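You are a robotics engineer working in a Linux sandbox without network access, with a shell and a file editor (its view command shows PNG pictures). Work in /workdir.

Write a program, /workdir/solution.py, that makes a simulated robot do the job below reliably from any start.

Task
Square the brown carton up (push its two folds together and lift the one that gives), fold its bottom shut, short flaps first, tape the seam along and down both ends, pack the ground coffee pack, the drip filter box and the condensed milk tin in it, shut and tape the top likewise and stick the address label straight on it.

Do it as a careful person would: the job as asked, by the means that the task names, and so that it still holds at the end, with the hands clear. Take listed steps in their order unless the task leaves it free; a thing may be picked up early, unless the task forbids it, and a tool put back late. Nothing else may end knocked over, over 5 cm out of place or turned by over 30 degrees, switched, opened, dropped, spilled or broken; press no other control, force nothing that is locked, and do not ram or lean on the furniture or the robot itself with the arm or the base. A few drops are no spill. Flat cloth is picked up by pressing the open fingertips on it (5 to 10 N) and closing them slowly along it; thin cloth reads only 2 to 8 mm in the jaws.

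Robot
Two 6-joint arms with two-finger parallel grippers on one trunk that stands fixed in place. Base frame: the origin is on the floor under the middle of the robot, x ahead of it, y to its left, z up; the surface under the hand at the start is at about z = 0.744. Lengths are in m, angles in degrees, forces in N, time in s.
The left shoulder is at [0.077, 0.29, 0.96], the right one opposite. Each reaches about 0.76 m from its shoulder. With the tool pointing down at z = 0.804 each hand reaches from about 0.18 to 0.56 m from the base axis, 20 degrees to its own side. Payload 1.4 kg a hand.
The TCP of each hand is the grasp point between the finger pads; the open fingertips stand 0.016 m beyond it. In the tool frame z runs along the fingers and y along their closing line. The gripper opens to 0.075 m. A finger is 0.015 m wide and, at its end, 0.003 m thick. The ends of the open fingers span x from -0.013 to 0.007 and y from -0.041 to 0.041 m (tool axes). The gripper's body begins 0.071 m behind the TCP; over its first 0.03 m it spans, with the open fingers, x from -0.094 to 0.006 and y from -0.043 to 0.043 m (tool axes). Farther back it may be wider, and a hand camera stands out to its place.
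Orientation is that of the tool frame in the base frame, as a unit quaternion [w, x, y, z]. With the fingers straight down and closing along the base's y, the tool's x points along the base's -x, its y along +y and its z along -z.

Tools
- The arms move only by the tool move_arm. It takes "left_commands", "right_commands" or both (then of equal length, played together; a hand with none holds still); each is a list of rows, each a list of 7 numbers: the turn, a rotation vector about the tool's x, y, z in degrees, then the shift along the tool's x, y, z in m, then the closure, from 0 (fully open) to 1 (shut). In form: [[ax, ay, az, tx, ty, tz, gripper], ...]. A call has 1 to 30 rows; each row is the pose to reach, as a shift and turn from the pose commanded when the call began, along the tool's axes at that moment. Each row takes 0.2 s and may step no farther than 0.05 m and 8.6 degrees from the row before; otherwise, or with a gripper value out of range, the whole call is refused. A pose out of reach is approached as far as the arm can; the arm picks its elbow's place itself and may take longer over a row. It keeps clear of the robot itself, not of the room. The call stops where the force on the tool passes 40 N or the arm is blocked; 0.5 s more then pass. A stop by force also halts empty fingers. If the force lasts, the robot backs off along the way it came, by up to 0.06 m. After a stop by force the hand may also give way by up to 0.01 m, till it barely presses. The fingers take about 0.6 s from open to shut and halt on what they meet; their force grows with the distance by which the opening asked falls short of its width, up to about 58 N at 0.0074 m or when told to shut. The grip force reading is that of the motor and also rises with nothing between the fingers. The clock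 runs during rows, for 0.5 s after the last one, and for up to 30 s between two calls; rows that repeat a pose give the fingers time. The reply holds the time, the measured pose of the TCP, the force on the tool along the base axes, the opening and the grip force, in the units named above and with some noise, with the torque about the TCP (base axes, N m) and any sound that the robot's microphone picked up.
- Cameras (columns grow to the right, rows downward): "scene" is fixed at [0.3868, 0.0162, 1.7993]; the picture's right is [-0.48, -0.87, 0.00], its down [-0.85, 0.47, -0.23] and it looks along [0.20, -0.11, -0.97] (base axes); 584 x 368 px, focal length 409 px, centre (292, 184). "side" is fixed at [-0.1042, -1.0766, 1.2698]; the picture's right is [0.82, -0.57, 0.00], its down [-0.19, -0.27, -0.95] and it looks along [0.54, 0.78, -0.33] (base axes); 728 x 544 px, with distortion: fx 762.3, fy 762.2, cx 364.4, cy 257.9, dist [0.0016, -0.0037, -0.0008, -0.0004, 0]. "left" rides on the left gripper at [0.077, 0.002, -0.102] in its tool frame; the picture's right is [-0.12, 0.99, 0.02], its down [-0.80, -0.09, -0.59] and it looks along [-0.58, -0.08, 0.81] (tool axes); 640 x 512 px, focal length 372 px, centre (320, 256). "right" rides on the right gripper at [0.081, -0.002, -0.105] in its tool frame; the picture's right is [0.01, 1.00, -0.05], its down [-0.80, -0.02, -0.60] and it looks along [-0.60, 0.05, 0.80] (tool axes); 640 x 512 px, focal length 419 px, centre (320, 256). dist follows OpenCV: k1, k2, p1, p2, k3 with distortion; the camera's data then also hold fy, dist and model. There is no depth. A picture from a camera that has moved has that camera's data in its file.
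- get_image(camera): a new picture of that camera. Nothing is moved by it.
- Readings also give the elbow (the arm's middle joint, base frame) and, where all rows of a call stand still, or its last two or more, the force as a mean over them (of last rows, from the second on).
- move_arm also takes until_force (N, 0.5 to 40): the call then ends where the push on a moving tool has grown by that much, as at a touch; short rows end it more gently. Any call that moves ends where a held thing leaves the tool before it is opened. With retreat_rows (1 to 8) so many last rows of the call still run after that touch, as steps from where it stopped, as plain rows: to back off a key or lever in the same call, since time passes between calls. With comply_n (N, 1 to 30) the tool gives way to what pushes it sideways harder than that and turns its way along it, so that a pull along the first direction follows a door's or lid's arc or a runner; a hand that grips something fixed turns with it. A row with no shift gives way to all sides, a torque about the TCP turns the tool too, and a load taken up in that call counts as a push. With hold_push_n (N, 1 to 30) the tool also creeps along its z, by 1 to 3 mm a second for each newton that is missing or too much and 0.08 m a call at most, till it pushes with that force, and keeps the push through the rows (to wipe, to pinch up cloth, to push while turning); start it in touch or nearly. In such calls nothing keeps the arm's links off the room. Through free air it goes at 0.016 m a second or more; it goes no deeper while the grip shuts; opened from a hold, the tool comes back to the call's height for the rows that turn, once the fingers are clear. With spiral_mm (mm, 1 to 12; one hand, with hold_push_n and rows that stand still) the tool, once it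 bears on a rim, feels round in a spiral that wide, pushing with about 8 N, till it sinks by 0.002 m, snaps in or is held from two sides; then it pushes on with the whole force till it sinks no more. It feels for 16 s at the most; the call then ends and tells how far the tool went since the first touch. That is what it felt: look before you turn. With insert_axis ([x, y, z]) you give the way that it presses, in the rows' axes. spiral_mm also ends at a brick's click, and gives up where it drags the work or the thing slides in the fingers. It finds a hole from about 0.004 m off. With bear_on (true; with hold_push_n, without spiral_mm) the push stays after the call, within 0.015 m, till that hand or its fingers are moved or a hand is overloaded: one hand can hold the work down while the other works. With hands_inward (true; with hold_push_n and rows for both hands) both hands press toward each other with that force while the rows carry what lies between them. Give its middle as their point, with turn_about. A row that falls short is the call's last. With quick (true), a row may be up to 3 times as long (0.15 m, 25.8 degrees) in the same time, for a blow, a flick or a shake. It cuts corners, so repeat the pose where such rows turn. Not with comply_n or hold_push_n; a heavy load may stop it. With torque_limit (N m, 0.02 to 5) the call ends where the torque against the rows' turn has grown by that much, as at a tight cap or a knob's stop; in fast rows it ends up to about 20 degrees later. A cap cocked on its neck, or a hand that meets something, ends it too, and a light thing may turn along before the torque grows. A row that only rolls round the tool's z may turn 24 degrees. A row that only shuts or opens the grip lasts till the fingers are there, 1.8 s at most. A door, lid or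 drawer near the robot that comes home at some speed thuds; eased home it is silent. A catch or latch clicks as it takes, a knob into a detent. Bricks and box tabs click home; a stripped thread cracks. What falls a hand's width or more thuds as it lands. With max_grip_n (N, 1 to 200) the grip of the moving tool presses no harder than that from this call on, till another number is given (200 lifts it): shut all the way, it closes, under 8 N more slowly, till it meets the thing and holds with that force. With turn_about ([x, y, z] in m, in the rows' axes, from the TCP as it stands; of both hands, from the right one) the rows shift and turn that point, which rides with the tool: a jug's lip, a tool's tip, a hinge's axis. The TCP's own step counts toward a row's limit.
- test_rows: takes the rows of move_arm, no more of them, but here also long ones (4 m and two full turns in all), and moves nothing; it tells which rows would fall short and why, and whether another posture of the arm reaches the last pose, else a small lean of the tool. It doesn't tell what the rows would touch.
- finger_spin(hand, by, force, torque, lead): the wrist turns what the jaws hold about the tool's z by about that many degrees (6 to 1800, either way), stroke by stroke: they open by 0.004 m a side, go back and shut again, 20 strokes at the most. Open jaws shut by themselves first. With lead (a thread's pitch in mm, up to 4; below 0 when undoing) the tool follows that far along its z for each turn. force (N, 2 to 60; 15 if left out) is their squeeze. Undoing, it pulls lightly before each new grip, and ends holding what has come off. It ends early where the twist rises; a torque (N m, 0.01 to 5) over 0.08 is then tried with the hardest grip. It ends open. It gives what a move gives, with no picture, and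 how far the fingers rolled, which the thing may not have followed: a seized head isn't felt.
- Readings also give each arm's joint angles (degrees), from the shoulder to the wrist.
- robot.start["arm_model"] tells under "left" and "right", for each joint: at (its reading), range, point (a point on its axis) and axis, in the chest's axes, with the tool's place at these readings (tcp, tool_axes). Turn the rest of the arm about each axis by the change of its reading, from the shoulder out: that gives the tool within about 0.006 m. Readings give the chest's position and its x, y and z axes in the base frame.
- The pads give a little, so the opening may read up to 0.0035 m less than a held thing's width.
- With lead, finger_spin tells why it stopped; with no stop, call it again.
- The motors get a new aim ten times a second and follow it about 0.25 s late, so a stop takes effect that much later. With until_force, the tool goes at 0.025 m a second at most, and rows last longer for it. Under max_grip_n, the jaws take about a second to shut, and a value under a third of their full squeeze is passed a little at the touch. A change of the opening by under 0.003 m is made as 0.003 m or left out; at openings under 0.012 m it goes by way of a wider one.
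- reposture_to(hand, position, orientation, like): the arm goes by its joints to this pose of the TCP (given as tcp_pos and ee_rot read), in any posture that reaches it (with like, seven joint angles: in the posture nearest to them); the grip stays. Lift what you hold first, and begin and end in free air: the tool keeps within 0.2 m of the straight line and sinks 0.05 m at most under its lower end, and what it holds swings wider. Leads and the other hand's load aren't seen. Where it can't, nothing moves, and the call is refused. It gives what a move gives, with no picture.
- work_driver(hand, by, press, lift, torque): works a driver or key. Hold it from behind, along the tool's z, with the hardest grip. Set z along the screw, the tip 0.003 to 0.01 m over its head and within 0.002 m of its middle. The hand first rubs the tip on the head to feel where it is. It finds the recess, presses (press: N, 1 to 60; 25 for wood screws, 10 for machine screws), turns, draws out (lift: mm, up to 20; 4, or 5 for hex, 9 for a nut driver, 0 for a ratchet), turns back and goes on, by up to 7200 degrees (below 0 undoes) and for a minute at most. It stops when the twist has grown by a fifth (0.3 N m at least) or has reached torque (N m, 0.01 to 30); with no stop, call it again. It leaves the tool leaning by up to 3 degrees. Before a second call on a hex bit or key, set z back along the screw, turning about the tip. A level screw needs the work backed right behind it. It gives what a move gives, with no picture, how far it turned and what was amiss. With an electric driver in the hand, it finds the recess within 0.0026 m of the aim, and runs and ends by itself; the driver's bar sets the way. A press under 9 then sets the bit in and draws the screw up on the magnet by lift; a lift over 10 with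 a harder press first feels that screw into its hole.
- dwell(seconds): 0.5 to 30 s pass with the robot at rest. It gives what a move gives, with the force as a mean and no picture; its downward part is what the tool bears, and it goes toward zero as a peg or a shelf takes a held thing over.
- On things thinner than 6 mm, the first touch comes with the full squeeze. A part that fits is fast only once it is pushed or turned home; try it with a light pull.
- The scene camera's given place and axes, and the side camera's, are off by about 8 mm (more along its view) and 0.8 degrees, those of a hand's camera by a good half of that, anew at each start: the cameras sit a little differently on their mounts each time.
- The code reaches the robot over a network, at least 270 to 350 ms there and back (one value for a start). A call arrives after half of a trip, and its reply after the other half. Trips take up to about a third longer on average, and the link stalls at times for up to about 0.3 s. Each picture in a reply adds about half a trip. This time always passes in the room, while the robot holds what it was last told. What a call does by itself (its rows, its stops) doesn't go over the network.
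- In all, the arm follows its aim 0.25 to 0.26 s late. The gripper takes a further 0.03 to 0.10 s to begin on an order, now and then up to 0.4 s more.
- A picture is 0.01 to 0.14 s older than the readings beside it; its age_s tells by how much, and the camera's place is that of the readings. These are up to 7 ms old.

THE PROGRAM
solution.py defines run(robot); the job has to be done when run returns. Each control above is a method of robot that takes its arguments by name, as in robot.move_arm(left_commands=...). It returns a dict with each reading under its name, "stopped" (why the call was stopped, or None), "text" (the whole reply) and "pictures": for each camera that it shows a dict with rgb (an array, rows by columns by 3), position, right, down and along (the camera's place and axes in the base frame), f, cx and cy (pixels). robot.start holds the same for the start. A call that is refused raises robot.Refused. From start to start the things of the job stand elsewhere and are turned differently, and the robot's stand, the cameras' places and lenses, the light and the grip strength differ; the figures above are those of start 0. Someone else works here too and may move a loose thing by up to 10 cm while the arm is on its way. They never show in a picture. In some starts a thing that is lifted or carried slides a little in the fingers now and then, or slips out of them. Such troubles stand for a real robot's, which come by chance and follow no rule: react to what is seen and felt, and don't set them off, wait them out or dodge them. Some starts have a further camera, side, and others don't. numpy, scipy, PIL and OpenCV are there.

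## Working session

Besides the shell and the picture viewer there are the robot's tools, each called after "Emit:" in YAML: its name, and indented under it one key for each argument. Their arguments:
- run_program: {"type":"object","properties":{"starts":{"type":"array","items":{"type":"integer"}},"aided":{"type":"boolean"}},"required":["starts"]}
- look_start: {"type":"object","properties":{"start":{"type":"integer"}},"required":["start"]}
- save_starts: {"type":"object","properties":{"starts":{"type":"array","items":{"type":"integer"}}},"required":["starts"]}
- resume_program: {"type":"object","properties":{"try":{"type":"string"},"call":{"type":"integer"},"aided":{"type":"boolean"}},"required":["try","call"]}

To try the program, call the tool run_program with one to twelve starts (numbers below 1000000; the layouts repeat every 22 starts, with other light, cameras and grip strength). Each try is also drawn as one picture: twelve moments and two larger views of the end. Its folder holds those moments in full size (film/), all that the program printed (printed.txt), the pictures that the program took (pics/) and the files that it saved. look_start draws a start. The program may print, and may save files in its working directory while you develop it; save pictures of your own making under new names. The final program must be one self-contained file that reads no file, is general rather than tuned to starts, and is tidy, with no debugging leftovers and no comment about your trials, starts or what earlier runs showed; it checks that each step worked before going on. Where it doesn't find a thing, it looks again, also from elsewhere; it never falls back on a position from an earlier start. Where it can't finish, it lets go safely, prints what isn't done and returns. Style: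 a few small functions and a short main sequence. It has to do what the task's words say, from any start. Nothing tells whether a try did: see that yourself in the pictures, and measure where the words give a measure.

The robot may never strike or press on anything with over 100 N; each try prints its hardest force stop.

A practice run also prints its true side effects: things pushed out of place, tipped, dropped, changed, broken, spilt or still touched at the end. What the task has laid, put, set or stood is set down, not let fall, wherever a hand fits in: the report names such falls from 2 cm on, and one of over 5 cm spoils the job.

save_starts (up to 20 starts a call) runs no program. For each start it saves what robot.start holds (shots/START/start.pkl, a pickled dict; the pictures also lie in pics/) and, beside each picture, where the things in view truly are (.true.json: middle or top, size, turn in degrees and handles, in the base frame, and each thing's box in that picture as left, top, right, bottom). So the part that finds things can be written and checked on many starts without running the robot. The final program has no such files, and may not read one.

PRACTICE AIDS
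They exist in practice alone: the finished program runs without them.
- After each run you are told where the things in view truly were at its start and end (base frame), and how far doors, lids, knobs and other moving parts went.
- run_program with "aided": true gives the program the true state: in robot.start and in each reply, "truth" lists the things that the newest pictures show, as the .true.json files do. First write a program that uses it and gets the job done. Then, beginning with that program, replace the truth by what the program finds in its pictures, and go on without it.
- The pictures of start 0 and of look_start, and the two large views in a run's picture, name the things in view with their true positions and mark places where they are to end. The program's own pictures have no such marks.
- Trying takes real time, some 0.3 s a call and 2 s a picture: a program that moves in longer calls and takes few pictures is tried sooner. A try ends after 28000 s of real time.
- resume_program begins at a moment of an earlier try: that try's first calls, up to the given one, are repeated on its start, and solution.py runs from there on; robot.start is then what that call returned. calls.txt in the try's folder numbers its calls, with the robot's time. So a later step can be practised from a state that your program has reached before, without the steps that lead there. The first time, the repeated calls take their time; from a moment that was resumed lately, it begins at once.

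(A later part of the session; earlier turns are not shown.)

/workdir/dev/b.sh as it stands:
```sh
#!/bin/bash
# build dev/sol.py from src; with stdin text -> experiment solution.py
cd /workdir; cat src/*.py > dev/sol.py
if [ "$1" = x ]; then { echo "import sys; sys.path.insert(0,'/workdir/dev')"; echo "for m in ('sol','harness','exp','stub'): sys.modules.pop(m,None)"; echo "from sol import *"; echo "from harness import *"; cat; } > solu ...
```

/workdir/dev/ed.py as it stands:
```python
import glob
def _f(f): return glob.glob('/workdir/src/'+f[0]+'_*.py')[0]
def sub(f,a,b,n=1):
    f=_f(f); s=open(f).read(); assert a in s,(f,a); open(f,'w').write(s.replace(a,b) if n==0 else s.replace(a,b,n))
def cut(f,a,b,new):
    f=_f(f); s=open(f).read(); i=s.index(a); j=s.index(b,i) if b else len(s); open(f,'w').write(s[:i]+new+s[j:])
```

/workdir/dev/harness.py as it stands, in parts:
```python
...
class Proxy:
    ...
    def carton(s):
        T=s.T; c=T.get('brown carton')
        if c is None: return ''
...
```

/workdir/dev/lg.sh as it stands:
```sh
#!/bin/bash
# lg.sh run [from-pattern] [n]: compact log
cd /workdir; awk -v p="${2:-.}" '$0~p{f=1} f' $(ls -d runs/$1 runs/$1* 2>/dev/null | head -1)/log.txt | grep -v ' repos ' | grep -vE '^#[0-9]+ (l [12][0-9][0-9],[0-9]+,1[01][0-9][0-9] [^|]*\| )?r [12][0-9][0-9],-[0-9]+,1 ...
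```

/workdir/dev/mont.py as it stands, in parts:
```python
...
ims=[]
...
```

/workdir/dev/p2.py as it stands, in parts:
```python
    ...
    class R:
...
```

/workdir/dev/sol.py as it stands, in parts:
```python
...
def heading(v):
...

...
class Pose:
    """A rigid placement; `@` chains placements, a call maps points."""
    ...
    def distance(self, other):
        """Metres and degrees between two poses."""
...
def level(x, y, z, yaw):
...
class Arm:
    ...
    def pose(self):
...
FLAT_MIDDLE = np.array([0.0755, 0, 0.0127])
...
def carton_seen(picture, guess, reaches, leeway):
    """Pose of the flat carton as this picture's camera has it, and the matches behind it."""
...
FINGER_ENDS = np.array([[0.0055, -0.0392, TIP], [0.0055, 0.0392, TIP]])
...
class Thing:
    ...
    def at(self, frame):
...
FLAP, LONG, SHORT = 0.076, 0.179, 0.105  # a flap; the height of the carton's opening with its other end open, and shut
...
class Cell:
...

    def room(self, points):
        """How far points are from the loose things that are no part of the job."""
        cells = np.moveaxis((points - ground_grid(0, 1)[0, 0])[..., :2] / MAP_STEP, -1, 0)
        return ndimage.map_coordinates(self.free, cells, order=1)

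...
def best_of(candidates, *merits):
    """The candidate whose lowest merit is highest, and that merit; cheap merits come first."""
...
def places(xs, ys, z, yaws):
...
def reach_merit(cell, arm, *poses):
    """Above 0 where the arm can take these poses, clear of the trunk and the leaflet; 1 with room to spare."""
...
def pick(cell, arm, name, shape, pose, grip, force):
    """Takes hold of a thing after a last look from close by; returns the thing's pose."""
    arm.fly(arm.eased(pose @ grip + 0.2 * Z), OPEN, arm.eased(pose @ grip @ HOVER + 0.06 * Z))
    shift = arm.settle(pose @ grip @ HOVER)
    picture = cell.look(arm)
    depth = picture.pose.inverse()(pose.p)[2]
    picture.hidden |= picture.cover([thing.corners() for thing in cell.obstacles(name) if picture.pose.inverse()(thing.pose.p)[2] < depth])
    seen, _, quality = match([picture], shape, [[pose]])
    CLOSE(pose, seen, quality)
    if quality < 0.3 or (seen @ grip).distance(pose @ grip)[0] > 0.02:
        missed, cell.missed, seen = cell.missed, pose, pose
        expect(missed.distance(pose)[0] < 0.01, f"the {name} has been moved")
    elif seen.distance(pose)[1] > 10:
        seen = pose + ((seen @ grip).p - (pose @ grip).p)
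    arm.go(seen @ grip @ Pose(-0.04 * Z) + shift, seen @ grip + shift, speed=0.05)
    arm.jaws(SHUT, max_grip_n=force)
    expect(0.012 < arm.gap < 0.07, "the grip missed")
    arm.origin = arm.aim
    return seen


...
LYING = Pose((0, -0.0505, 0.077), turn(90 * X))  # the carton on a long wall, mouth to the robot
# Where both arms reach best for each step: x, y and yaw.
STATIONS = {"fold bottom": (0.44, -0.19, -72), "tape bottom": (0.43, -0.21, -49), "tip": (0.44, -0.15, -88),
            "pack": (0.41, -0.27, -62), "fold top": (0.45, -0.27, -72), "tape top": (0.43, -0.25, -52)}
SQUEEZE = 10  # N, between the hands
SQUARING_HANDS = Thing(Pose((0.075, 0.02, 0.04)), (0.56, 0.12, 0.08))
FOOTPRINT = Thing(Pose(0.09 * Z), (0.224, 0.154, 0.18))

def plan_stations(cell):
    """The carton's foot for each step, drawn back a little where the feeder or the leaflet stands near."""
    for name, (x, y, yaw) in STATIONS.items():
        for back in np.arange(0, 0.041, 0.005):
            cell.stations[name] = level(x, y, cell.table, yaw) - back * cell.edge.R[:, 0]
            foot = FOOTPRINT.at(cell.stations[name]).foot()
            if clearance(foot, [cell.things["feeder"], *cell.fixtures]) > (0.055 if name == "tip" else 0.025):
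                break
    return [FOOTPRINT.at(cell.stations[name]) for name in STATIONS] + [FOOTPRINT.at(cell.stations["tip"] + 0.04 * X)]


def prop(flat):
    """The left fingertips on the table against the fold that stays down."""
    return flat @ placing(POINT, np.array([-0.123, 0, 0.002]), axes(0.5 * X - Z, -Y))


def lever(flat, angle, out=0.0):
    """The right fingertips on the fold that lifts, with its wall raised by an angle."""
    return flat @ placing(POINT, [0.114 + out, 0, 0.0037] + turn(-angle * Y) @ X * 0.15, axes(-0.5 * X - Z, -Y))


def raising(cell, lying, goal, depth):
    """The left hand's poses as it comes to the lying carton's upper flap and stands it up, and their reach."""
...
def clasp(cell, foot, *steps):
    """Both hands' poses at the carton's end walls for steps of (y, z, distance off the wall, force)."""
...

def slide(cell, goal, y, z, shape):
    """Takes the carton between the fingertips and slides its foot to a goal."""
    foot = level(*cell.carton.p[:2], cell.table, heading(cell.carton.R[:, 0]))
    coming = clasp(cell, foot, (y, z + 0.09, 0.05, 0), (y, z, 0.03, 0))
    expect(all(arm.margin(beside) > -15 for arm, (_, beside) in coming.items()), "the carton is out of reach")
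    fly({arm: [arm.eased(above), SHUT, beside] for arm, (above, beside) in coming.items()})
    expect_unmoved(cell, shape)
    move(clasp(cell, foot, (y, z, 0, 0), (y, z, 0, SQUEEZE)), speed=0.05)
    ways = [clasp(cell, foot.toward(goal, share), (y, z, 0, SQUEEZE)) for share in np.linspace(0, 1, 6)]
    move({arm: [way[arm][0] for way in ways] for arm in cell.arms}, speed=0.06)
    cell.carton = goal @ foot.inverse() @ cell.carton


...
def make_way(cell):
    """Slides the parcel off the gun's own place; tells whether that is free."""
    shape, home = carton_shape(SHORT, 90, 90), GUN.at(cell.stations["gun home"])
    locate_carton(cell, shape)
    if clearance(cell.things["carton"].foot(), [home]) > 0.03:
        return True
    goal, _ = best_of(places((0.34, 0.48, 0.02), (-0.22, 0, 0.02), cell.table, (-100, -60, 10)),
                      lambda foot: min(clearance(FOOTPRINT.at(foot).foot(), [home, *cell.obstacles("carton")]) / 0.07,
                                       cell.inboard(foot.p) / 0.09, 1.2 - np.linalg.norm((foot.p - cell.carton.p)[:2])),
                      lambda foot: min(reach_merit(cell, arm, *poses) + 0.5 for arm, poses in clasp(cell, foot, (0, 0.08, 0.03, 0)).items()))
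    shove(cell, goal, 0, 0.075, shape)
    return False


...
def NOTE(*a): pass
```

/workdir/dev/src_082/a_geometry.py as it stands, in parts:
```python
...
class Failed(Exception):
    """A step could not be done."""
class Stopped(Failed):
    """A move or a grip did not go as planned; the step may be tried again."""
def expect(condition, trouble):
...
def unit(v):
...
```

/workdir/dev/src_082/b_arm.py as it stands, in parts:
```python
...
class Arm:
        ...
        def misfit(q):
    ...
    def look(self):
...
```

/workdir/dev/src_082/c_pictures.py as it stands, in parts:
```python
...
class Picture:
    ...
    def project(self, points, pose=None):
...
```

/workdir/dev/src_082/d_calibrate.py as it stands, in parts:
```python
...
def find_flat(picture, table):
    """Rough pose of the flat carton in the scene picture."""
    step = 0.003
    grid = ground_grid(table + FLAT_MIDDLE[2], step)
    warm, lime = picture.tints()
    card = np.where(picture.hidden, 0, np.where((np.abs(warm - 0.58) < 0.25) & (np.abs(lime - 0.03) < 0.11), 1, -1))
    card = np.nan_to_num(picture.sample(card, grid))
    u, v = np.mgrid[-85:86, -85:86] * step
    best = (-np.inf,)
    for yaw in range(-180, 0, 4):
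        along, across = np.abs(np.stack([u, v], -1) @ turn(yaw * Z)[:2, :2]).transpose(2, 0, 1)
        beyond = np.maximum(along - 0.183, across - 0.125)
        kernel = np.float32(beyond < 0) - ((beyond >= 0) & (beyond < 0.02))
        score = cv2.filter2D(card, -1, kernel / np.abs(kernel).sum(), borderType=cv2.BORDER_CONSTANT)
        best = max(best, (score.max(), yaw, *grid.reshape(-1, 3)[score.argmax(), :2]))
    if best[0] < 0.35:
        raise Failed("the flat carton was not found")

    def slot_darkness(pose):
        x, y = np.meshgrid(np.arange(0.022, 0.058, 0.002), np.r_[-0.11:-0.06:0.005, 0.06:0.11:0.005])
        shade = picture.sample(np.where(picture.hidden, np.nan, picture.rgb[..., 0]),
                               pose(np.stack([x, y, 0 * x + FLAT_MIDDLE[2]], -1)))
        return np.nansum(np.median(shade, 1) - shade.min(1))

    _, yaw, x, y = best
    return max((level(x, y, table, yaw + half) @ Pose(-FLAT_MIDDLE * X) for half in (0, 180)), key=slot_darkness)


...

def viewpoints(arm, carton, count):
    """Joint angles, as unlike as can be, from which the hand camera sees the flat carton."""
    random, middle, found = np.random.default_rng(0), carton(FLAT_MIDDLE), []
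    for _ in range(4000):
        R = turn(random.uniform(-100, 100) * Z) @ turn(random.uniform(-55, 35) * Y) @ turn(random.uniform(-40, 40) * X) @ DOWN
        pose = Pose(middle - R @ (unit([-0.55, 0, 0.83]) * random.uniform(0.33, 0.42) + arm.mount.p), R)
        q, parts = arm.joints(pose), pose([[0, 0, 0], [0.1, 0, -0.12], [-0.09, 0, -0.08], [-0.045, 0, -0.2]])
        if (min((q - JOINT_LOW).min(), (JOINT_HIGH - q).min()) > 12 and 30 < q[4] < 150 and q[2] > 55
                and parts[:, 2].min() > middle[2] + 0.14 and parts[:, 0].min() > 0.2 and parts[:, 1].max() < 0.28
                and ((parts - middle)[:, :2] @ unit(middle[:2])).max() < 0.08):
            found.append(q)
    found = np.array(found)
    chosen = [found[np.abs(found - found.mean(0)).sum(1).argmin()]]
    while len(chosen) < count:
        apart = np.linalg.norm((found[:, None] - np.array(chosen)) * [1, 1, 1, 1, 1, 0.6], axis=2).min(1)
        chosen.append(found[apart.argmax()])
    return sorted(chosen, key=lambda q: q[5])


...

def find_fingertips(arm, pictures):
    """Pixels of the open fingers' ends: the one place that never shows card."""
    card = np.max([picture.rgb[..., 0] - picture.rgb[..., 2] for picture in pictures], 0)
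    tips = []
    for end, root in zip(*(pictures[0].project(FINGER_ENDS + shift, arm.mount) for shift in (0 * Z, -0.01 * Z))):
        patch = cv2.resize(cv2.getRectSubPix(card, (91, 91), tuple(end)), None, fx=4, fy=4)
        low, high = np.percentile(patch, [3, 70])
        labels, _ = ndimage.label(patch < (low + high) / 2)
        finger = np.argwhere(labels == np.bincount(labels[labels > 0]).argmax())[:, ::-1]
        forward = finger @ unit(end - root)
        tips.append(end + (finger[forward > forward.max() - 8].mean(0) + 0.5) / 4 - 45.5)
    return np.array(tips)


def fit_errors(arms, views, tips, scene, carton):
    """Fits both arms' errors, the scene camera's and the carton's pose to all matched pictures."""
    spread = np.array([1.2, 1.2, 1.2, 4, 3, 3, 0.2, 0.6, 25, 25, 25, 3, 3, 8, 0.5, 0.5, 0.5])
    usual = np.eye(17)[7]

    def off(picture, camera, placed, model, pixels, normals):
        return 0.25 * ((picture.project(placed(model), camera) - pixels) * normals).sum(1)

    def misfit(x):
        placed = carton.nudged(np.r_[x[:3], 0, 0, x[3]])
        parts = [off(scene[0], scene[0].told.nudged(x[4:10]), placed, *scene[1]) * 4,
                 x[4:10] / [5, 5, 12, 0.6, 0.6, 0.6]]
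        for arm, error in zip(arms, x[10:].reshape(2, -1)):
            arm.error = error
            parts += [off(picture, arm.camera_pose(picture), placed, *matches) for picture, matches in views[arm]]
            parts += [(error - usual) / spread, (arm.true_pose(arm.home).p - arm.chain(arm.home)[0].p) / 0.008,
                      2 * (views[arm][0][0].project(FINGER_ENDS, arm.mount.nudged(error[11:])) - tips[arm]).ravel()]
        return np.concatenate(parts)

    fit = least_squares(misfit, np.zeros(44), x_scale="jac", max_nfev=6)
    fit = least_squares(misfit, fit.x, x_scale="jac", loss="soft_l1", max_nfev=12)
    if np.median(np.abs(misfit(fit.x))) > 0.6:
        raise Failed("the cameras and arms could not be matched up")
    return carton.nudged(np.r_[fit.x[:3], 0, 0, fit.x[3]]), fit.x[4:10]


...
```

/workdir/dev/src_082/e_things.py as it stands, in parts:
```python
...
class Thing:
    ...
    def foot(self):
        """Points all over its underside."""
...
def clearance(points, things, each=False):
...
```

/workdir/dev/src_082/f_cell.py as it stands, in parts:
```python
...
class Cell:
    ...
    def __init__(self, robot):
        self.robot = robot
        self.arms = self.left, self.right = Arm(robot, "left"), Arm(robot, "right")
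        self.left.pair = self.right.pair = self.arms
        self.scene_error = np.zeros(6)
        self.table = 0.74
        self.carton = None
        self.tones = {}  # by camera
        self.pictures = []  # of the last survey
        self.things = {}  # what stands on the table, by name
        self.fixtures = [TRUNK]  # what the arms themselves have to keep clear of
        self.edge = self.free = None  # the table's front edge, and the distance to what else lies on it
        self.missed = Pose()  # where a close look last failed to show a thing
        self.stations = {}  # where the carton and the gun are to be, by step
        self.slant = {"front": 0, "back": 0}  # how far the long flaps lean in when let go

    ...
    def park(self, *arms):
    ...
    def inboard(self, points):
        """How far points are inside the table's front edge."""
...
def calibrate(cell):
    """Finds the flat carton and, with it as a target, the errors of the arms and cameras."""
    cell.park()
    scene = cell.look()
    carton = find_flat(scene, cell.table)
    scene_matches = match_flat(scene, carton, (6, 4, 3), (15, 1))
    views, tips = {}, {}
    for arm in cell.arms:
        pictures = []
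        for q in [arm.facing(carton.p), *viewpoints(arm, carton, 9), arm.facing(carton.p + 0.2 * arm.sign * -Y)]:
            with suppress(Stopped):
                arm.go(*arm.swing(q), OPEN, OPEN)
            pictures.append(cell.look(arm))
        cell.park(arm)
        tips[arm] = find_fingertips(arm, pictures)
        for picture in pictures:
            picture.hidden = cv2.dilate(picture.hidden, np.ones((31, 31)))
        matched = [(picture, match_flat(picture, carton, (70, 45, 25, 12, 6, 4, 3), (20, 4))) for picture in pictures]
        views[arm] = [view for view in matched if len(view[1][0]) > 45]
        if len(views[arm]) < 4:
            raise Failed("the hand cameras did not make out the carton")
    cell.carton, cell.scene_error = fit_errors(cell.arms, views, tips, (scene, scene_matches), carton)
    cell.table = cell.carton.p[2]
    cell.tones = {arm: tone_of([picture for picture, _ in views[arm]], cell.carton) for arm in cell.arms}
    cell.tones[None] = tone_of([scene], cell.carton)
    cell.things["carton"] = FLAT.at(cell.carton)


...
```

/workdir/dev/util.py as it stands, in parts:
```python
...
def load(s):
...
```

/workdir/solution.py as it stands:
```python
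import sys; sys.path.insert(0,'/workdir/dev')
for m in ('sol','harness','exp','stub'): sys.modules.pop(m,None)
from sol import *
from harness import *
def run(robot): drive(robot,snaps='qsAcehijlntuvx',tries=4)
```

```bash
cd /workdir/dev; python3 - <<'E'
from ed import *
cut('d','def find_fingertips(','def fit_errors(','''def find_fingertips(arm, pictures):
    """Pixels of the open fingers' ends: the one place that never shows card, or else that never changes its hue."""
    ends, roots = (pictures[0].project(FINGER_ENDS + shift, arm.mount) for shift in (0 * Z, -0.01 * Z))

    def offset(image, end, root):
        patch = cv2.resize(cv2.getRectSubPix(image, (91, 91), tuple(end)), None, fx=4, fy=4)
        labels, _ = ndimage.label(patch < np.percentile(patch, [3, 70]).mean())
        finger = np.argwhere(labels == np.bincount(labels[labels > 0]).argmax())[:, ::-1]
        forward = finger @ unit(end - root)
        return (finger[forward > forward.max() - 8].mean(0) + 0.5) / 4 - 45.5

    warmth = np.array([picture.rgb[..., 0] - picture.rgb[..., 2] for picture in pictures])
    for image in (warmth.max(0), np.ptp(warmth, axis=0)):
        offsets = np.array([offset(image, end, root) for end, root in zip(ends, roots)])
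        if np.ptp(offsets[:, 1]) < 8 and np.abs(offsets).max() < 35:
            return ends + offsets
    raise Stopped("the hand camera did not make out its fingertips")


''')
sub('d','def viewpoints(arm, carton, count):','def viewpoints(arm, carton, count, random):')
sub('d','random, middle, found = np.random.default_rng(0), carton(FLAT_MIDDLE), []','middle, found = carton(FLAT_MIDDLE), []')
sub('d','''    if best[0] < 0.35:
        raise Failed("the flat carton was not found")
''','''    expect(best[0] > 0.35, "the flat carton was not found")
''')
sub('d','''    if np.median(np.abs(misfit(fit.x))) > 0.6:
        raise Failed("the cameras and arms could not be matched up")
''','''    expect(np.median(np.abs(misfit(fit.x))) < 0.6, "the cameras and arms could not be matched up")
''')
sub('f','''        if len(views[arm]) < 4:
            raise Failed("the hand cameras did not make out the carton")
''','''        expect(len(views[arm]) > 3, "the hand cameras did not make out the carton")
''')
sub('f','viewpoints(arm, carton, 9)','viewpoints(arm, carton, 9, cell.random)')
sub('f','''        self.table = 0.74
''','''        self.random = np.random.default_rng(0)  # for places to look from
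        self.table = 0.74
''')
sub('f','''    cell.park()
    scene = cell.look()
''','''    cell.left.error, cell.right.error = np.zeros((2, 17))
    cell.tones = {}
    cell.park()
    scene = cell.look()
''')
E
grep -n carton_seen ../src/*.py; cd ..; dev/b.sh; (cd dev; python3 cal6.py 082_start79); W=170 dev/lg.sh 082_start78 'MARK bottom' 12;  W=170 dev/lg.sh 082_start78 'MARK lying' 16; grep -B7 -m1 "left the tool" runs/082_start78/log.txt | cut -c1-150
```

```text
../src/d_calibrate.py:69:def carton_seen(picture, guess, reaches, leeway):
MARK bottom 370
  SEEN carton 441,-212 -47 1 q=0.93 err -3,0,1/0 [393,-273,864 yaw -47 tilt 90] btf=2
#375 l 299,-123,877 d=-4,5,-1/2 F=0,-1,2 g=0 | r 498,-356,877 d=-3,1,-1/0 F=-1,0,1 g=0
  CLOSE 26,-30 0 q=0.86
  NOTE STOPPED tip_over the carton has been moved
#378 r 504,-359,876 d=3,-2,-1/1 F=0,0,0 g=74
#379 r 494,-381,1035 d=1,0,-1/0 F=4,-1,2 g=74
#380 l 301,-127,878 d=-2,1,0/1 F=0,-1,1 g=74
#381 l 298,-107,1038 d=2,-2,3/2 F=-3,3,-1 g=74
#382 l 203,156,1089 d=-1,0,-2/0 F=1,-2,2 g=74 | r 204,-262,1073 d=-1,-2,0/1 F=1,0,2 g=74
  SEEN carton 441,-209 -49 1 q=0.93 err -2,0,1/-2 [393,-270,864 yaw -47 tilt 90] btf=2
#386 l 301,-119,876 d=-4,3,-1/1 F=-1,0,2 g=0 | r 498,-357,878 d=0,0,0/1 F=-1,-1,0 g=0
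MARK lying 434
#435 l 200,156,1090 d=-1,-2,1/1 F=0,-1,2 g=75 | r 215,-235,1078 d=-1,1,0/0 F=0,0,-2 g=74
  SEEN carton 499,-143 -87 1 q=0.85 err 5,-16,-70/-6 [488,-149,930 yaw -81 tilt 153] btf=2
#439 l 206,151,1093 d=-2,-1,0/1 F=-1,1,0 g=75 | r 229,-231,1082 d=-1,1,-1/0 F=0,-1,0 g=74
  SEEN carton 486,-147 -87 0 q=0.76 err 9,-47,-20/-6 [488,-149,930 yaw -81 tilt 153] btf=2
  NOTE raising 1
#443 r 210,-351,1113 d=0,-1,0/1 F=1,1,-1 g=74
#444 l 384,-129,888 d=0,3,-1/1 F=0,-1,2 g=75
  CLOSE -2,7 19 q=0.95
#446 l 432,-128,886 d=-2,2,-3/1 F=-3,3,2 g=75
#447 l 434,-129,894 d=0,1,4/1 F=-1,2,4 g=34
#448 l 434,-129,894 d=0,1,4/2 F=-1,2,4 g=34
#449 l 434,-129,895 d=0,1,5/2 F=-2,0,0 g=75
#450 l 385,-135,893 d=1,-2,4/1 F=1,-2,-2 g=75
  NOTE STOPPED stand_up the fingers missed the flap
#451 l 382,-133,887 d=-2,0,-2/1 F=1,-2,-3 g=75
#150 r 400,31,883 d=-3,-5,-3/2 F=-1,0,1 g=75
#151 repos r 403,35,885  F=0,0,1 g=75
#152 r 403,35,825 d=0,-1,-1/1 F=0,0,3 g=75
  CLOSE -3,-2 1 q=0.68
#154 r 422,52,792 d=0,0,1/1 F=-4,-2,1 g=75
#155 r 422,53,792 d=1,1,1/0 F=-2,-1,3 g=65
#156 r 422,53,792 d=1,1,1/0 F=-2,-1,3 g=65
#157 r 421,55,866 d=0,3,-25/1 F=0,-1,0 g=33 stopped in row 4 (right hand): the held thing left the tool; the commanded pose is now the measured oneTraceback (most recent call last):
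  File "/workdir/dev/cal6.py", line 19, in <module>
    c,k,g=recal(run); print(run[-11:],'gauge',I(g*1000))
          ~~~~~^^^^^
  File "/workdir/dev/cal6.py", line 13, in recal
    try: sol.calibrate(c)
         ~~~~~~~~~~~~~^^^
  File "/workdir/dev/sol.py", line 746, in calibrate
    for q in [arm.facing(carton.p), *viewpoints(arm, carton, 9, cell.random), arm.facing(carton.p + 0.2 * arm.sign * -Y)]:
                                                                ^^^^^^^^^^^
AttributeError: 'Cell' object has no attribute 'random'
```

```bash
cd /workdir; sed -n '1,15p;28,240p' src/g_seeing.py
```

```text
# ---------------------------------------------------------------- finding things

# Lowest and highest shades: warmth against the table's, greenness and lightness against the card's.
COLOURS = {"card": ((0.3, -0.09, -1.6), (1.2, 0.11, 0.8)),
           "yellow": ((0.5, 0.09, -1.2), (9, 9, 9)),
           "tape": ((0.9, -0.05, -9), (9, 9, 0)),
           "brown": ((0.17, -0.25, -9), (1.2, -0.03, 9)),
           "red": ((0.45, -9, -9), (9, -0.24, 9)),
           "blue": ((-9, -9, -1.9), (-0.17, 9, 0)),
           "metal": ((0.07, -0.12, -1.0), (0.36, 0.06, 9)),
           "dark": ((-0.4, -9, -9), (0.25, 9, -0.4)),
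           "paper": ((0.04, -0.15, 0.13), (0.4, 0.1, 9)),
           "white": ((-0.1, -0.15, 0.2), (0.33, 0.08, 9))}
SOFTNESS = np.float32([0.1, 0.03, 0.12])


def running_sum(image):
    return np.pad(image, 1).cumsum(1)


def sum_within(sums, pixels):
    """Sum of an image, given by its running sums, over the convex hull of these pixels."""
    a = cv2.convexHull(np.float32(pixels))[:, 0]
    b = np.roll(a, 1, 0)
    top, bottom = np.clip([a[:, 1].min(), a[:, 1].max()], -1, len(sums))
    rows = top + (bottom - top) * np.arange(0.5, 60)[:, None] / 60
    share = (rows - a[:, 1]) / (b[:, 1] - a[:, 1] + 1e-6)
    columns = a[:, 0] + share * (b[:, 0] - a[:, 0])
    beside = 1e9 * (np.abs(share - 0.5) > 0.5) * (1 + np.abs(columns))
    ends = np.c_[(columns + beside).min(1), (columns - beside).max(1)]
    values = ndimage.map_coordinates(sums, [rows.repeat(2, 1) + 1, np.clip(ends + 0.5, 0, 9999)], order=1, mode="nearest")
    return (values[:, 1] - values[:, 0]).mean() * (bottom - top)


def match(pictures, shape, guesses, form=(), leeway=()):
    """Slides a shape over the table, from the best of each group of guesses, till it covers most of its colours.

    `shape(*form)` lists convex parts as (colour, corners, weight). Returns pose, form and quality (1 at best).
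    """
    sums = [{colour: running_sum(likeness(picture, colour)) for colour, _, _ in shape(*form)} for picture in pictures]

    def area(guess, pose, form, sums=sums):
        parts = [(colour, pose(corners), weight, guess(corners.mean(0))) for colour, corners, weight in shape(*form)]
        return sum(weight * sum_within(table[colour], picture.project(corners))
                   * ((middle - picture.pose.p) @ picture.pose.R[:, 2] / picture.f) ** 2
                   for picture, table in zip(pictures, sums) for colour, corners, weight, middle in parts)

    def refine(guess):
        def varied(x):
            return Pose(guess.p + np.r_[x[:2], 0] / 100, turn(6 * x[2] * Z) @ guess.R), form + x[3:] * leeway

        x = np.zeros(3 + len(form))
        for step in (1.5, -0.4):
            x = minimize(lambda x: sum(x[3:] ** 2 + (x[3:] / 2) ** 8) - 1e4 * area(guess, *varied(x)), x, method="Nelder-Mead",
                         options=dict(initial_simplex=np.r_[[x], x + step * np.eye(len(x))], xatol=0.03, fatol=0.05)).x
        return varied(x)

    starts = [max(group, key=lambda guess: area(guess, guess, form)) for group in guesses]
    pose, form = max(map(refine, starts), key=lambda fit: area(fit[0], *fit))
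    seen = [dict.fromkeys(sums[0], running_sum(1.0 - picture.hidden)) for picture in pictures]
    return pose, form, area(pose, pose, form) / (area(pose, pose, form, seen) + 5e-4)


def spots(pictures, colour, z, mark, allowed, yaws):
    """Level poses at height z that have their point `mark` where most of a colour shows."""
    grid = ground_grid(z + mark[2], MAP_STEP)
    votes = sum(np.nan_to_num(picture.sample(likeness(picture, colour).clip(0), grid)) for picture in pictures)
    votes = np.where(allowed(grid), ndimage.gaussian_filter(votes, 0.017 / MAP_STEP), -9)
    peaks = (votes == ndimage.maximum_filter(votes, 9)) & (votes >= min(votes.max(), 0.4 * votes.max()))
    return [[level(*place, yaw) @ Pose(-mark) for yaw in yaws] for place in grid[peaks][np.argsort(-votes[peaks])[:4]]]


HUB = np.array([-0.105, 0.059, 0.027])
RING = np.array([turn(angle * Z) @ X for angle in range(0, 360, 20)])


def goods_shape(colour):
    """Shape of a box of one colour, or of the blue tin, standing on its frame's origin."""
    def box(length, width, height):
        return [(colour, box_corners((-0.5, 0.5), (-0.5, 0.5), (0, 1)) * [length, width, height], 1)]

    def tin(length, _, height):
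        lid = RING * length / 2 + height * Z
        return [("tin", np.r_[lid, lid * [1, 1, 0]], 1), (colour, np.r_[lid, lid * [1, 1, 0.25]], 0.5), (colour, lid, -0.5)]

    return tin if colour == "blue" else box


def gun_shape():
    """The tape gun's frame lies in its roller: x from the handle to the nose, y to the side of the roll."""
    return [("red", RING * 0.036 + HUB, 1),
            ("red", box_corners((-0.294, -0.175), (0.021, 0.043), (-0.015, 0.015)), 1)]


def label_shape():
    """The white label on its dark feeder."""
    label = box_corners((-0.038, 0.038), (-0.057, 0.057), (0,))
    return [("white", label, 1), ("dark", label, -0.4),
            ("dark", np.r_[label, box_corners((-0.052, 0.052), (-0.03, 0.08), (-0.07, -0.005))], 0.4)]


def leaflet_shape():
    """The leaning sheet, and the bare table before it."""
    return [("paper", np.array([(x, y, z) for x, z in ((0, 0), end) for y in (-0.21, 0.21)]), weight)
            for end, weight in (((0.134, 0.265), 1), ((-0.06, 0), -1))]


def flat_shape(_=0.0):
    return [("card", box_corners((-0.109, 0.26), (-0.125, 0.125), (0.003, 0.011)), 1)]


def carton_shape(depth, front=0, back=0):
    """Shape, by its skew, of the carton that reaches `depth` under its opening and whose long flaps lean in."""
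    rims = [(side * (0.077 - FLAP * np.sin(np.radians(angle))), FLAP * np.cos(np.radians(angle)))
            for side, angle in ((-1, front), (1, back))]
    corners = np.r_[box_corners((-0.112, 0.112), (-0.077, 0.077), (-depth, 0.002)), [(x, *rim) for x in (-0.11, 0.11) for rim in rims]]
    play = 4 if depth == LONG and not back else 1.2
    return lambda skew=0.0: [("card", (corners + 0.075 * Y) @ [X, turn(-play * (1.5 + skew) * Z) @ Y, Z] - 0.075 * Y, 1)]


def on_table(cell, points):
    """Whether points lie over the table, and neither at nor behind the leaflet."""
    before = points[..., None, :] - np.arange(0, 0.3, 0.05)[:, None] * cell.edge.R[:, 0]
    return (cell.inboard(points) > 0) & (clearance(before, cell.fixtures, each=True).min(-1) > 0.03)


def seek(cell, name, place, finder):
    """Surveys a place, and then from other postures, till the finder makes the thing out."""
    for shift in ((0, 0, 0), (0.1, 0.15, 0), (-0.1, -0.15, 0), (0, 0.3, 0), (0, -0.3, 0)):
        found = finder(cell.survey(np.add(place, shift)))
        if found:
            return found
    raise Failed(f"the {name} was not found")


def find_goods(cell, name):
    """Finds one of the goods on the table and notes it down."""
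    colour, size = GOODS[name].colour, GOODS[name].size
    others = cell.obstacles(*GOODS)

    def allowed(grid):
        return ((np.hypot(grid[..., 0] - 0.42, grid[..., 1]) < 0.5) & (cell.room(grid) > 0.02) & on_table(cell, grid)
                & (clearance(grid - 0.025 * Z, others, each=True) > 0.012))

    def finder(pictures):
        guesses = spots(pictures, colour, cell.table, 0.03 * Z, allowed, range(0, 180, 20))
        pose, form, quality = match(pictures, goods_shape(colour), guesses, size, 0.008)
        SEEN(name, pose, form, quality)
        return quality > 0.17 and Thing(pose + form[2] / 2 * Z, form[[0, 0, 2]] if colour == "blue" else form, colour == "blue")

    place = cell.things[name].pose.p if name in cell.things else (0.45, 0.13, cell.table)
    cell.things[name] = seek(cell, name, place, finder)
    return cell.things[name]


def find_gun(cell):
    def finder(pictures):
        guesses = spots(pictures, "red", cell.table + 0.029, HUB, lambda grid: grid[..., 1] < 0.1, range(0, 360, 10))
        pose, _, quality = match(pictures, gun_shape, guesses)
        SEEN("red tape gun", pose @ Pose((-0.141, 0.05, 0)), (), quality)
        return quality > 0.45 and pose

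    gun = seek(cell, "tape gun", cell.things["gun"].pose.p if "gun" in cell.things else (0.42, -0.48, cell.table), finder)
    cell.things["gun"] = GUN.at(gun)
    return gun


def find_label(cell):
    """The label on its feeder; its y axis points away from the free end."""
    def finder(pictures):
        guesses = spots(pictures, "white", cell.table + 0.075, 0 * Z,
                        lambda grid: on_table(cell, grid) & (grid[..., 1] < 0.4), range(-170, 0, 20))
        pose, _, quality = match(pictures, label_shape, guesses)
        SEEN("address label", pose, (), quality)
        return quality > 0.45 and pose

    label = seek(cell, "label", cell.things["feeder"].pose.p if "feeder" in cell.things else (0.6, 0.1, cell.table), finder)
    cell.things["feeder"] = FEEDER.at(label)
    return label


def without_gun(cell, pictures):
    """The pictures with the gun's tape, which looks like card, masked."""
    gun = cell.things["gun"].pose @ GUN.pose.inverse()
    roll = (RING[:, None] * 0.058 + [HUB, HUB * [1, 1, -1]]).reshape(-1, 3)
    for picture in pictures:
        picture.hidden |= picture.cover([gun(roll), gun(box_corners((-0.06, 0.02), (-0.015, 0.05), (-0.025, 0.025)))])
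    return pictures


def find_carton(cell, shape, *guesses, least=0.68):
    """Looks for the carton in one shape, where it was or else near the guesses; notes its pose if it is there."""
    guesses = [[Pose(guess.p + shift, turn(yaw * Z) @ guess.R) for yaw in (-20, 0, 20)
                for shift in box_corners((-0.07, 0, 0.07), (-0.07, 0, 0.07), (0,))] for guess in guesses or [cell.carton]]
    pose, skew, quality = match(without_gun(cell, cell.survey(cell.carton.p)), shape, guesses, (0.0,), 1.0)
    SEEN("carton", pose, skew, quality)
    if quality > least:
        corners = shape()[0][1]
        cell.carton, cell.things["carton"] = pose, Thing(pose @ Pose((corners.min(0) + corners.max(0)) / 2), np.ptp(corners, axis=0))
    return quality > least


def locate_carton(cell, shape, *guesses):
    expect(find_carton(cell, shape, *guesses, least=0.45), "the carton does not look as it should")


def locate_turned(cell, depth, *guesses):
    """Finds the carton and returns the tilt of its mouth: its top is dark at 0 degrees, plain at 90 and taped at 180."""
    locate_carton(cell, carton_shape(depth), *guesses)
    box = cell.things["carton"]
    foot = level(*box.pose.p[:2], cell.table, heading(cell.carton.R[:, 0]))
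    top = foot(np.mgrid[-0.08:0.09:0.02, -0.04:0.05:0.01, 0:1].T[0] + np.ptp(box.corners()[:, 2]) * Z)
    stripes = np.array([picture.sample(picture.shades, top).mean(1) for picture in cell.pictures])
    tilt = 0 if np.nanmean(stripes[..., 2]) < -0.27 else 180 if np.nanmax(np.ptp(stripes[..., 0], axis=1)) > 0.25 else 90
    if abs(cell.carton.R[2, 2] - turn(tilt * X)[2, 2]) > 0.5:
        height = 0.077 if tilt == 90 else (FLAP + depth) / 2
        locate_carton(cell, carton_shape(depth), foot @ placing((FLAP - depth) / 2 * Z, height * Z, turn(tilt * X)))
    return tilt


def expect_unmoved(cell, shape):
    """Checks that the scene camera still shows the carton where it was found."""
    pose, _, quality = match(without_gun(cell, [cell.look()]), shape, [[cell.carton]])
    CLOSE(cell.carton, pose, quality)
    expect(pose.distance(cell.carton)[0] < 0.022, "the carton has been moved")
```

```bash
cd /workdir; ls runs/082_start78 | grep -E '^(15[0-9]|37[67]|43[0-9]).*png' | tr '\n' ' '; python3 dev/mont.py 082_start78 3 420 '153_*' '376_*' '436_*' '437_*' '438_*' '43[23]_u*'; grep -E 'SEEN cond' runs/082_start78/log.txt; awk '/^#18[0-9]|^#19[0-9]/' runs/082_start78/log.txt | cut -c1-70 | head -14
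```

```text
153_p_right.png 377_p_scene.png 430_p_right.png 432_p_scene.png 433_p_left.png 434_p_right.png 436_p_scene.png 437_p_left.png 438_p_right.png /workdir/runs/082_start78 4
  SEEN conden 424,55 8 59,57,60 q=0.55 err 0,-2/43 true 60,60,61
  SEEN conden 424,54 2 59,57,61 q=0.55 err 0,-2/37 true 60,60,61
  SEEN conden 429,53 -3 59,57,60 q=0.55 err -1,-1/32 true 60,60,61
  SEEN conden 436,48 0 59,57,60 q=0.56 err -1,-2/37 true 60,60,61
  SEEN conden 693,-180 -14 57,57,58 q=0.53 err 2,-2/-43 true 60,60,61
  SEEN conden 695,-178 0 58,57,56 q=0.35 err 5,-1/-29 true 60,60,61
  SEEN conden 402,-23 0 60,57,59 q=0.61 err 0,1/-24 true 60,60,61
#180 repos r 413,29,885  F=-2,-3,0 g=75
#181 r 412,29,827 d=-2,-1,1/1 F=0,-1,3 g=75
#182 r 416,31,827 d=1,0,2/0 F=-3,-4,0 g=75
#183 r 413,30,825 d=-1,-1,1/1 F=1,0,2 g=75
#185 r 433,46,790 d=0,-1,1/0 F=-4,-3,2 g=75
#186 r 434,48,791 d=1,1,2/0 F=0,0,6 g=66
#187 r 434,48,791 d=1,1,2/0 F=0,0,7 g=66
#188 r 431,44,887 d=-1,-4,-4/1 F=0,0,-5 g=61
#189 r 681,-176,887 d=-4,-1,-4/1 F=-10,-2,-3 g=61
#190 r 678,-177,810 d=-7,-2,-6/2 F=-7,-1,-1 g=61
#191 r 684,-175,792 d=-1,0,2/1 F=-3,-1,5 g=61
#192 r 684,-175,794 d=-1,0,3/1 F=-1,0,0 g=75
#193 r 665,-183,946 d=6,1,0/1 F=1,1,-1 g=75
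#194 l 183,216,1069 d=-1,-1,-2/1 F=0,0,2 g=75 | r 181,-178,1076 d=-1,0
```

View /workdir/pics/m.png

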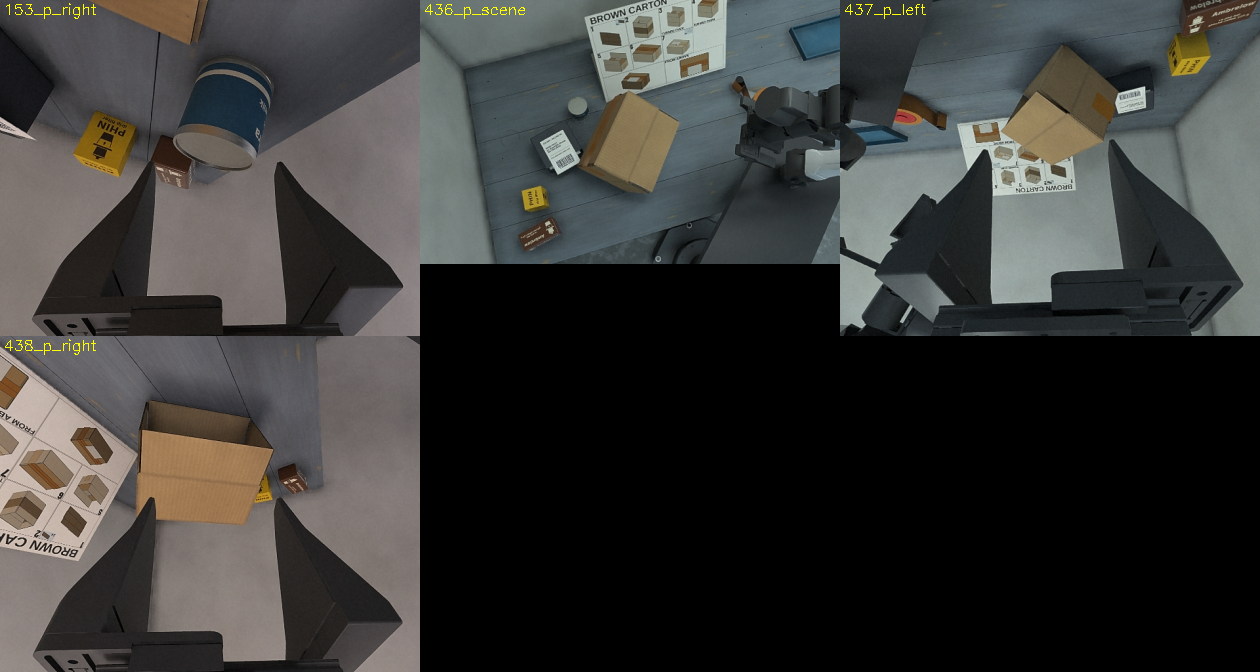

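```bash
cd /workdir; for r in runs/08[12]_*; do echo -n "${r: -2}: "; grep -A3 'MARK lying' $r/log.txt | grep -m1 SEEN | sed 's/.*\[//;s/\].*//' | tr '\n' ';'; done; echo; W=120 dev/lg.sh 082_start81 'MARK bottom' 14; cd dev; cat > b5.py <<'E'
from p2 import *
def st(run,n): return pickle.loads(pickle.load(open(f'{run}/st/state_{n}.pkl','rb'))['cell'])
for run in sorted(glob.glob('/workdir/runs/08[12]_*')+glob.glob('/workdir/runs/073_start[05]')+glob.glob('/workdir/runs/077_start3')):
    c=st(run,'cleared'); s=c.stations['tip']
    print(run[-11:],I(s.p[:2]*1000),[round(1000*clearance(FOOTPRINT.at(s+d*X).foot(),[t])) for t in (c.things['feeder'],c.fixtures[-1]) for d in (0,.08)],round(1000*c.inboard(FOOTPRINT.at(s).foot()).min()),end=' | ')
E
python3 b5.py
```

```text
46: 542,-150,891 yaw -84 tilt 180;50: 512,-141,898 yaw -87 tilt 180;52: 512,-151,896 yaw -86 tilt 180;54: 486,-145,891 yaw -87 tilt 180;56: 481,-143,930 yaw -86 tilt 153;57: 58: 481,-155,888 yaw -87 tilt 180;62: 510,-155,886 yaw -85 tilt 180;70: 475,-145,898 yaw -86 tilt 180;73: 483,-140,901 yaw -88 tilt 180;75: 496,-136,891 yaw -85 tilt 180;77: 492,-143,888 yaw -86 tilt 180;78: 488,-149,930 yaw -81 tilt 153;79: 81: 481,-143,900 yaw -87 tilt 180;82: 505,-145,890 yaw -86 tilt 180;83: 512,-147,891 yaw -87 tilt 180;85: 485,-151,889 yaw -86 tilt 180;86: 515,-128,900 yaw -88 tilt 180;87: 471,-156,892 yaw -87 tilt 180;
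MARK bottom 273
#274 l 240,127,1101 d=0,-1,0/1 F=0,-1,0 g=75 | r 244,-253,1085 d=-3,3,1/1 F=0,-1,2 g=74
  SEEN carton 431,-204 -52 1 q=0.88 err -1,-2,1/-2 [371,-251,871 yaw -50 tilt 90] 
#278 l 296,-106,882 d=-3,3,0/2 F=0,-1,2 g=0 | r 476,-354,882 d=-4,0,0/1 F=0,-1,1 g=0
  CLOSE -3,-1 3 q=0.92
#282 l 327,-130,888 d=-16,24,-18/8 F=-8,13,2 g=0 | r 466,-331,878 d=28,-25,-13/10 F=9,-13,3 g=0
#283 l 383,-32,885 d=-3,21,-15/6 F=-4,11,-1 g=0 | r 392,-271,881 d=5,-20,-12/7 F=4,-10,0 g=0
   t [359,-148,874 yaw -88 tilt 91] 
#285 l 478,-29,873 d=-3,23,-12/7 F=-8,14,4 g=0 | r 491,-266,872 d=3,-22,-8/6 F=-6,-10,4 g=0
   u [480,-142,900 yaw -87 tilt 180] 
#287 l 428,21,975 d=0,-2,0/0 F=0,1,-2 g=0 | r 440,-324,975 d=0,0,-1/0 F=0,0,-1 g=0
#288 l 215,156,1081 d=1,1,0/0 F=-1,0,2 g=75 | r 209,-244,1072 d=-1,-2,-1/1 F=1,0,0 g=74
  SEEN carton 433,-153 -86 -2 q=0.93 err 2,-2,-2/1 [481,-143,900 yaw -87 tilt 180] 
MARK lying 291
/073_start0 440,-150 [129, 49, 250, 172] 10 | /073_start5 440,-150 [100, 20, 122, 65] 33 | /077_start3 440,-150 [201, 179, 161, 81] 76 | 081_start46 440,-150 [140, 115, 209, 129] 79 | 081_start50 440,-150 [118, 114, 171, 91] 115 | 081_start52 440,-150 [71, 27, 251, 171] 4 | 081_start54 440,-150 [249, 252, 202, 122] 105 | 081_start56 436,-147 [58, 0, 74, 15] 70 | 081_start57 409,-125 [43, 0, 103, 67] 43 | 081_start58 440,-150 [146, 81, 260, 180] 12 | 081_start62 440,-150 [142, 111, 101, 24] 44 | 082_start70 440,-150 [98, 96, 188, 108] 105 | 082_start73 440,-150 [176, 151, 162, 85] -3 | 082_start75 440,-150 [87, 49, 191, 112] 72 | 082_start77 440,-150 [160, 116, 181, 102] 40 | 082_start78 436,-147 [58, 0, 67, 9] 77 | 082_start79 408,-125 [45, 0, 103, 66] 57 | 082_start81 440,-150 [191, 161, 193, 114] 55 | 082_start82 440,-150 [157, 123, 287, 207] 14 | 082_start83 440,-150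 [90, 69, 202, 123] 73 | 082_start85 440,-150 [212, 172, 240, 160] 51 | 082_start86 440,-150 [207, 206, 156, 78] 87 | 082_start87 440,-150 [161, 140, 260, 180] 41 | 
```

```bash
cd /workdir/dev; python3 - <<'E'
from ed import *
cut('d','def carton_seen(','def viewpoints(','')
cut('i','def plan_stations(','def prop(','''def plan_stations(cell):
    """The carton's foot for each step, drawn back where the feeder or the leaflet stands near; returns the room taken."""
    near = [cell.things["feeder"], *cell.fixtures]
    for name, (x, y, yaw) in STATIONS.items():
        for back in np.arange(0, 0.041, 0.005):
            cell.stations[name] = level(x, y, cell.table, yaw) - back * cell.edge.R[:, 0]
            if clearance(FOOTPRINT.at(cell.stations[name]).foot(), near) > 0.025:
                break
    falling = np.linspace((-0.112, 0.165, 0.07), (0.112, 0.165, 0.07), 12)
    cell.stations["tip"], merit_ = best_of(
        places((0.34, 0.45, 0.02), (-0.23, 0.02, 0.02), cell.table, (-104, -60, 8)),
        lambda foot: 0.8 - 3 * np.linalg.norm(foot.p[:2] - (0.44, -0.15)) - abs(heading(foot.R[:, 0]) + 88) / 80,
        lambda foot: clearance(foot(np.linspace(falling * [1, -0.5, 0], falling, 12)), near) / 0.025,
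        lambda foot: clasp_merit(cell, foot, (-0.045, 0.127, 0, 0), (0.055, 0.114, 0, 0)),
        lambda foot: raising(cell, foot @ Pose(0.05 * Y) @ LYING, cell.stations["pack"] + SHORT * Z, SHORT)[1] + 0.3)
    NOTE("tip", (1000 * cell.stations["tip"].p[:2]).round(), round(heading(cell.stations["tip"].R[:, 0])), float(merit_))
    return [FOOTPRINT.at(foot) for foot in (*map(cell.stations.get, STATIONS), cell.stations["tip"], cell.stations["tip"] @ Pose(0.07 * Y))]


''')
sub('i',''' "tip": (0.44, -0.15, -88),
            "pack": (0.41, -0.27, -62), "fold top"''',''' "pack": (0.41, -0.27, -62),
            "fold top"''')
sub('i','def slide(cell','''def clasp_merit(cell, foot, *steps):
    return min(reach_merit(cell, arm, *poses) for arm, poses in clasp(cell, foot, *steps).items()) + 0.5


def slide(cell''')
sub('n','lambda foot: min(reach_merit(cell, arm, *poses) + 0.5 for arm, poses in clasp(cell, foot, (0, 0.08, 0.03, 0)).items()))','lambda foot: clasp_merit(cell, foot, (0, 0.08, 0.03, 0)))')
sub('f','''    def room(self, points):''','''    def doubt(self, name, pose):
        """A last look has not shown a thing at its pose: stops, unless it was found there anew after such a look."""
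        missed, self.missed = self.missed, pose
        expect(missed.distance(pose)[0] < 0.01, f"the {name} has been moved")

    def room(self, points):''')
sub('h','''        missed, cell.missed, seen = cell.missed, pose, pose
        expect(missed.distance(pose)[0] < 0.01, f"the {name} has been moved")
''','''        cell.doubt(name, pose)
        seen = pose
''')
sub('g','''    expect(pose.distance(cell.carton)[0] < 0.022, "the carton has been moved")''','''    if pose.distance(cell.carton)[0] > 0.022:
        cell.doubt("carton", cell.carton)''')
E
./b.sh; cat > b6.py <<'E'
from p2 import *
import sol,time
def st(run,n): return pickle.loads(pickle.load(open(f'{run}/st/state_{n}.pkl','rb'))['cell'])
for run in sorted(glob.glob('/workdir/runs/08[12]_*')+glob.glob('/workdir/runs/073_start[05]')+glob.glob('/workdir/runs/077_start3')):
    c=st(run,'cleared'); sol.NOTE=lambda *a:print(int(run.split('start')[1])%22,I(a[1]),a[2],round(a[3],2),end=' | '); plan_stations(c)
E
time python3 b6.py
```

```text
0 440,-150 -88 0.8 | 5 420,-150 -88 0.74 | 3 440,-150 -88 0.8 | 2 440,-150 -88 0.8 | 6 440,-150 -88 0.8 | 8 440,-150 -88 0.8 | 10 440,-150 -88 0.8 | 12 420,-210 -88 0.61 | 13 380,-70 -104 0.3 | 14 440,-150 -88 0.8 | 18 440,-150 -88 0.8 | 4 440,-150 -88 0.8 | 7 440,-150 -88 0.8 | 9 440,-150 -88 0.8 | 11 440,-150 -88 0.8 | 12 400,-190 -88 0.59 | 13 380,-70 -104 0.3 | 15 440,-150 -88 0.8 | 16 440,-150 -88 0.8 | 17 440,-150 -88 0.8 | 19 440,-150 -88 0.8 | 20 440,-150 -88 0.8 | 21 440,-150 -88 0.8 | 
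real	0m3.126s
user	0m3.279s
sys	0m0.052s
```

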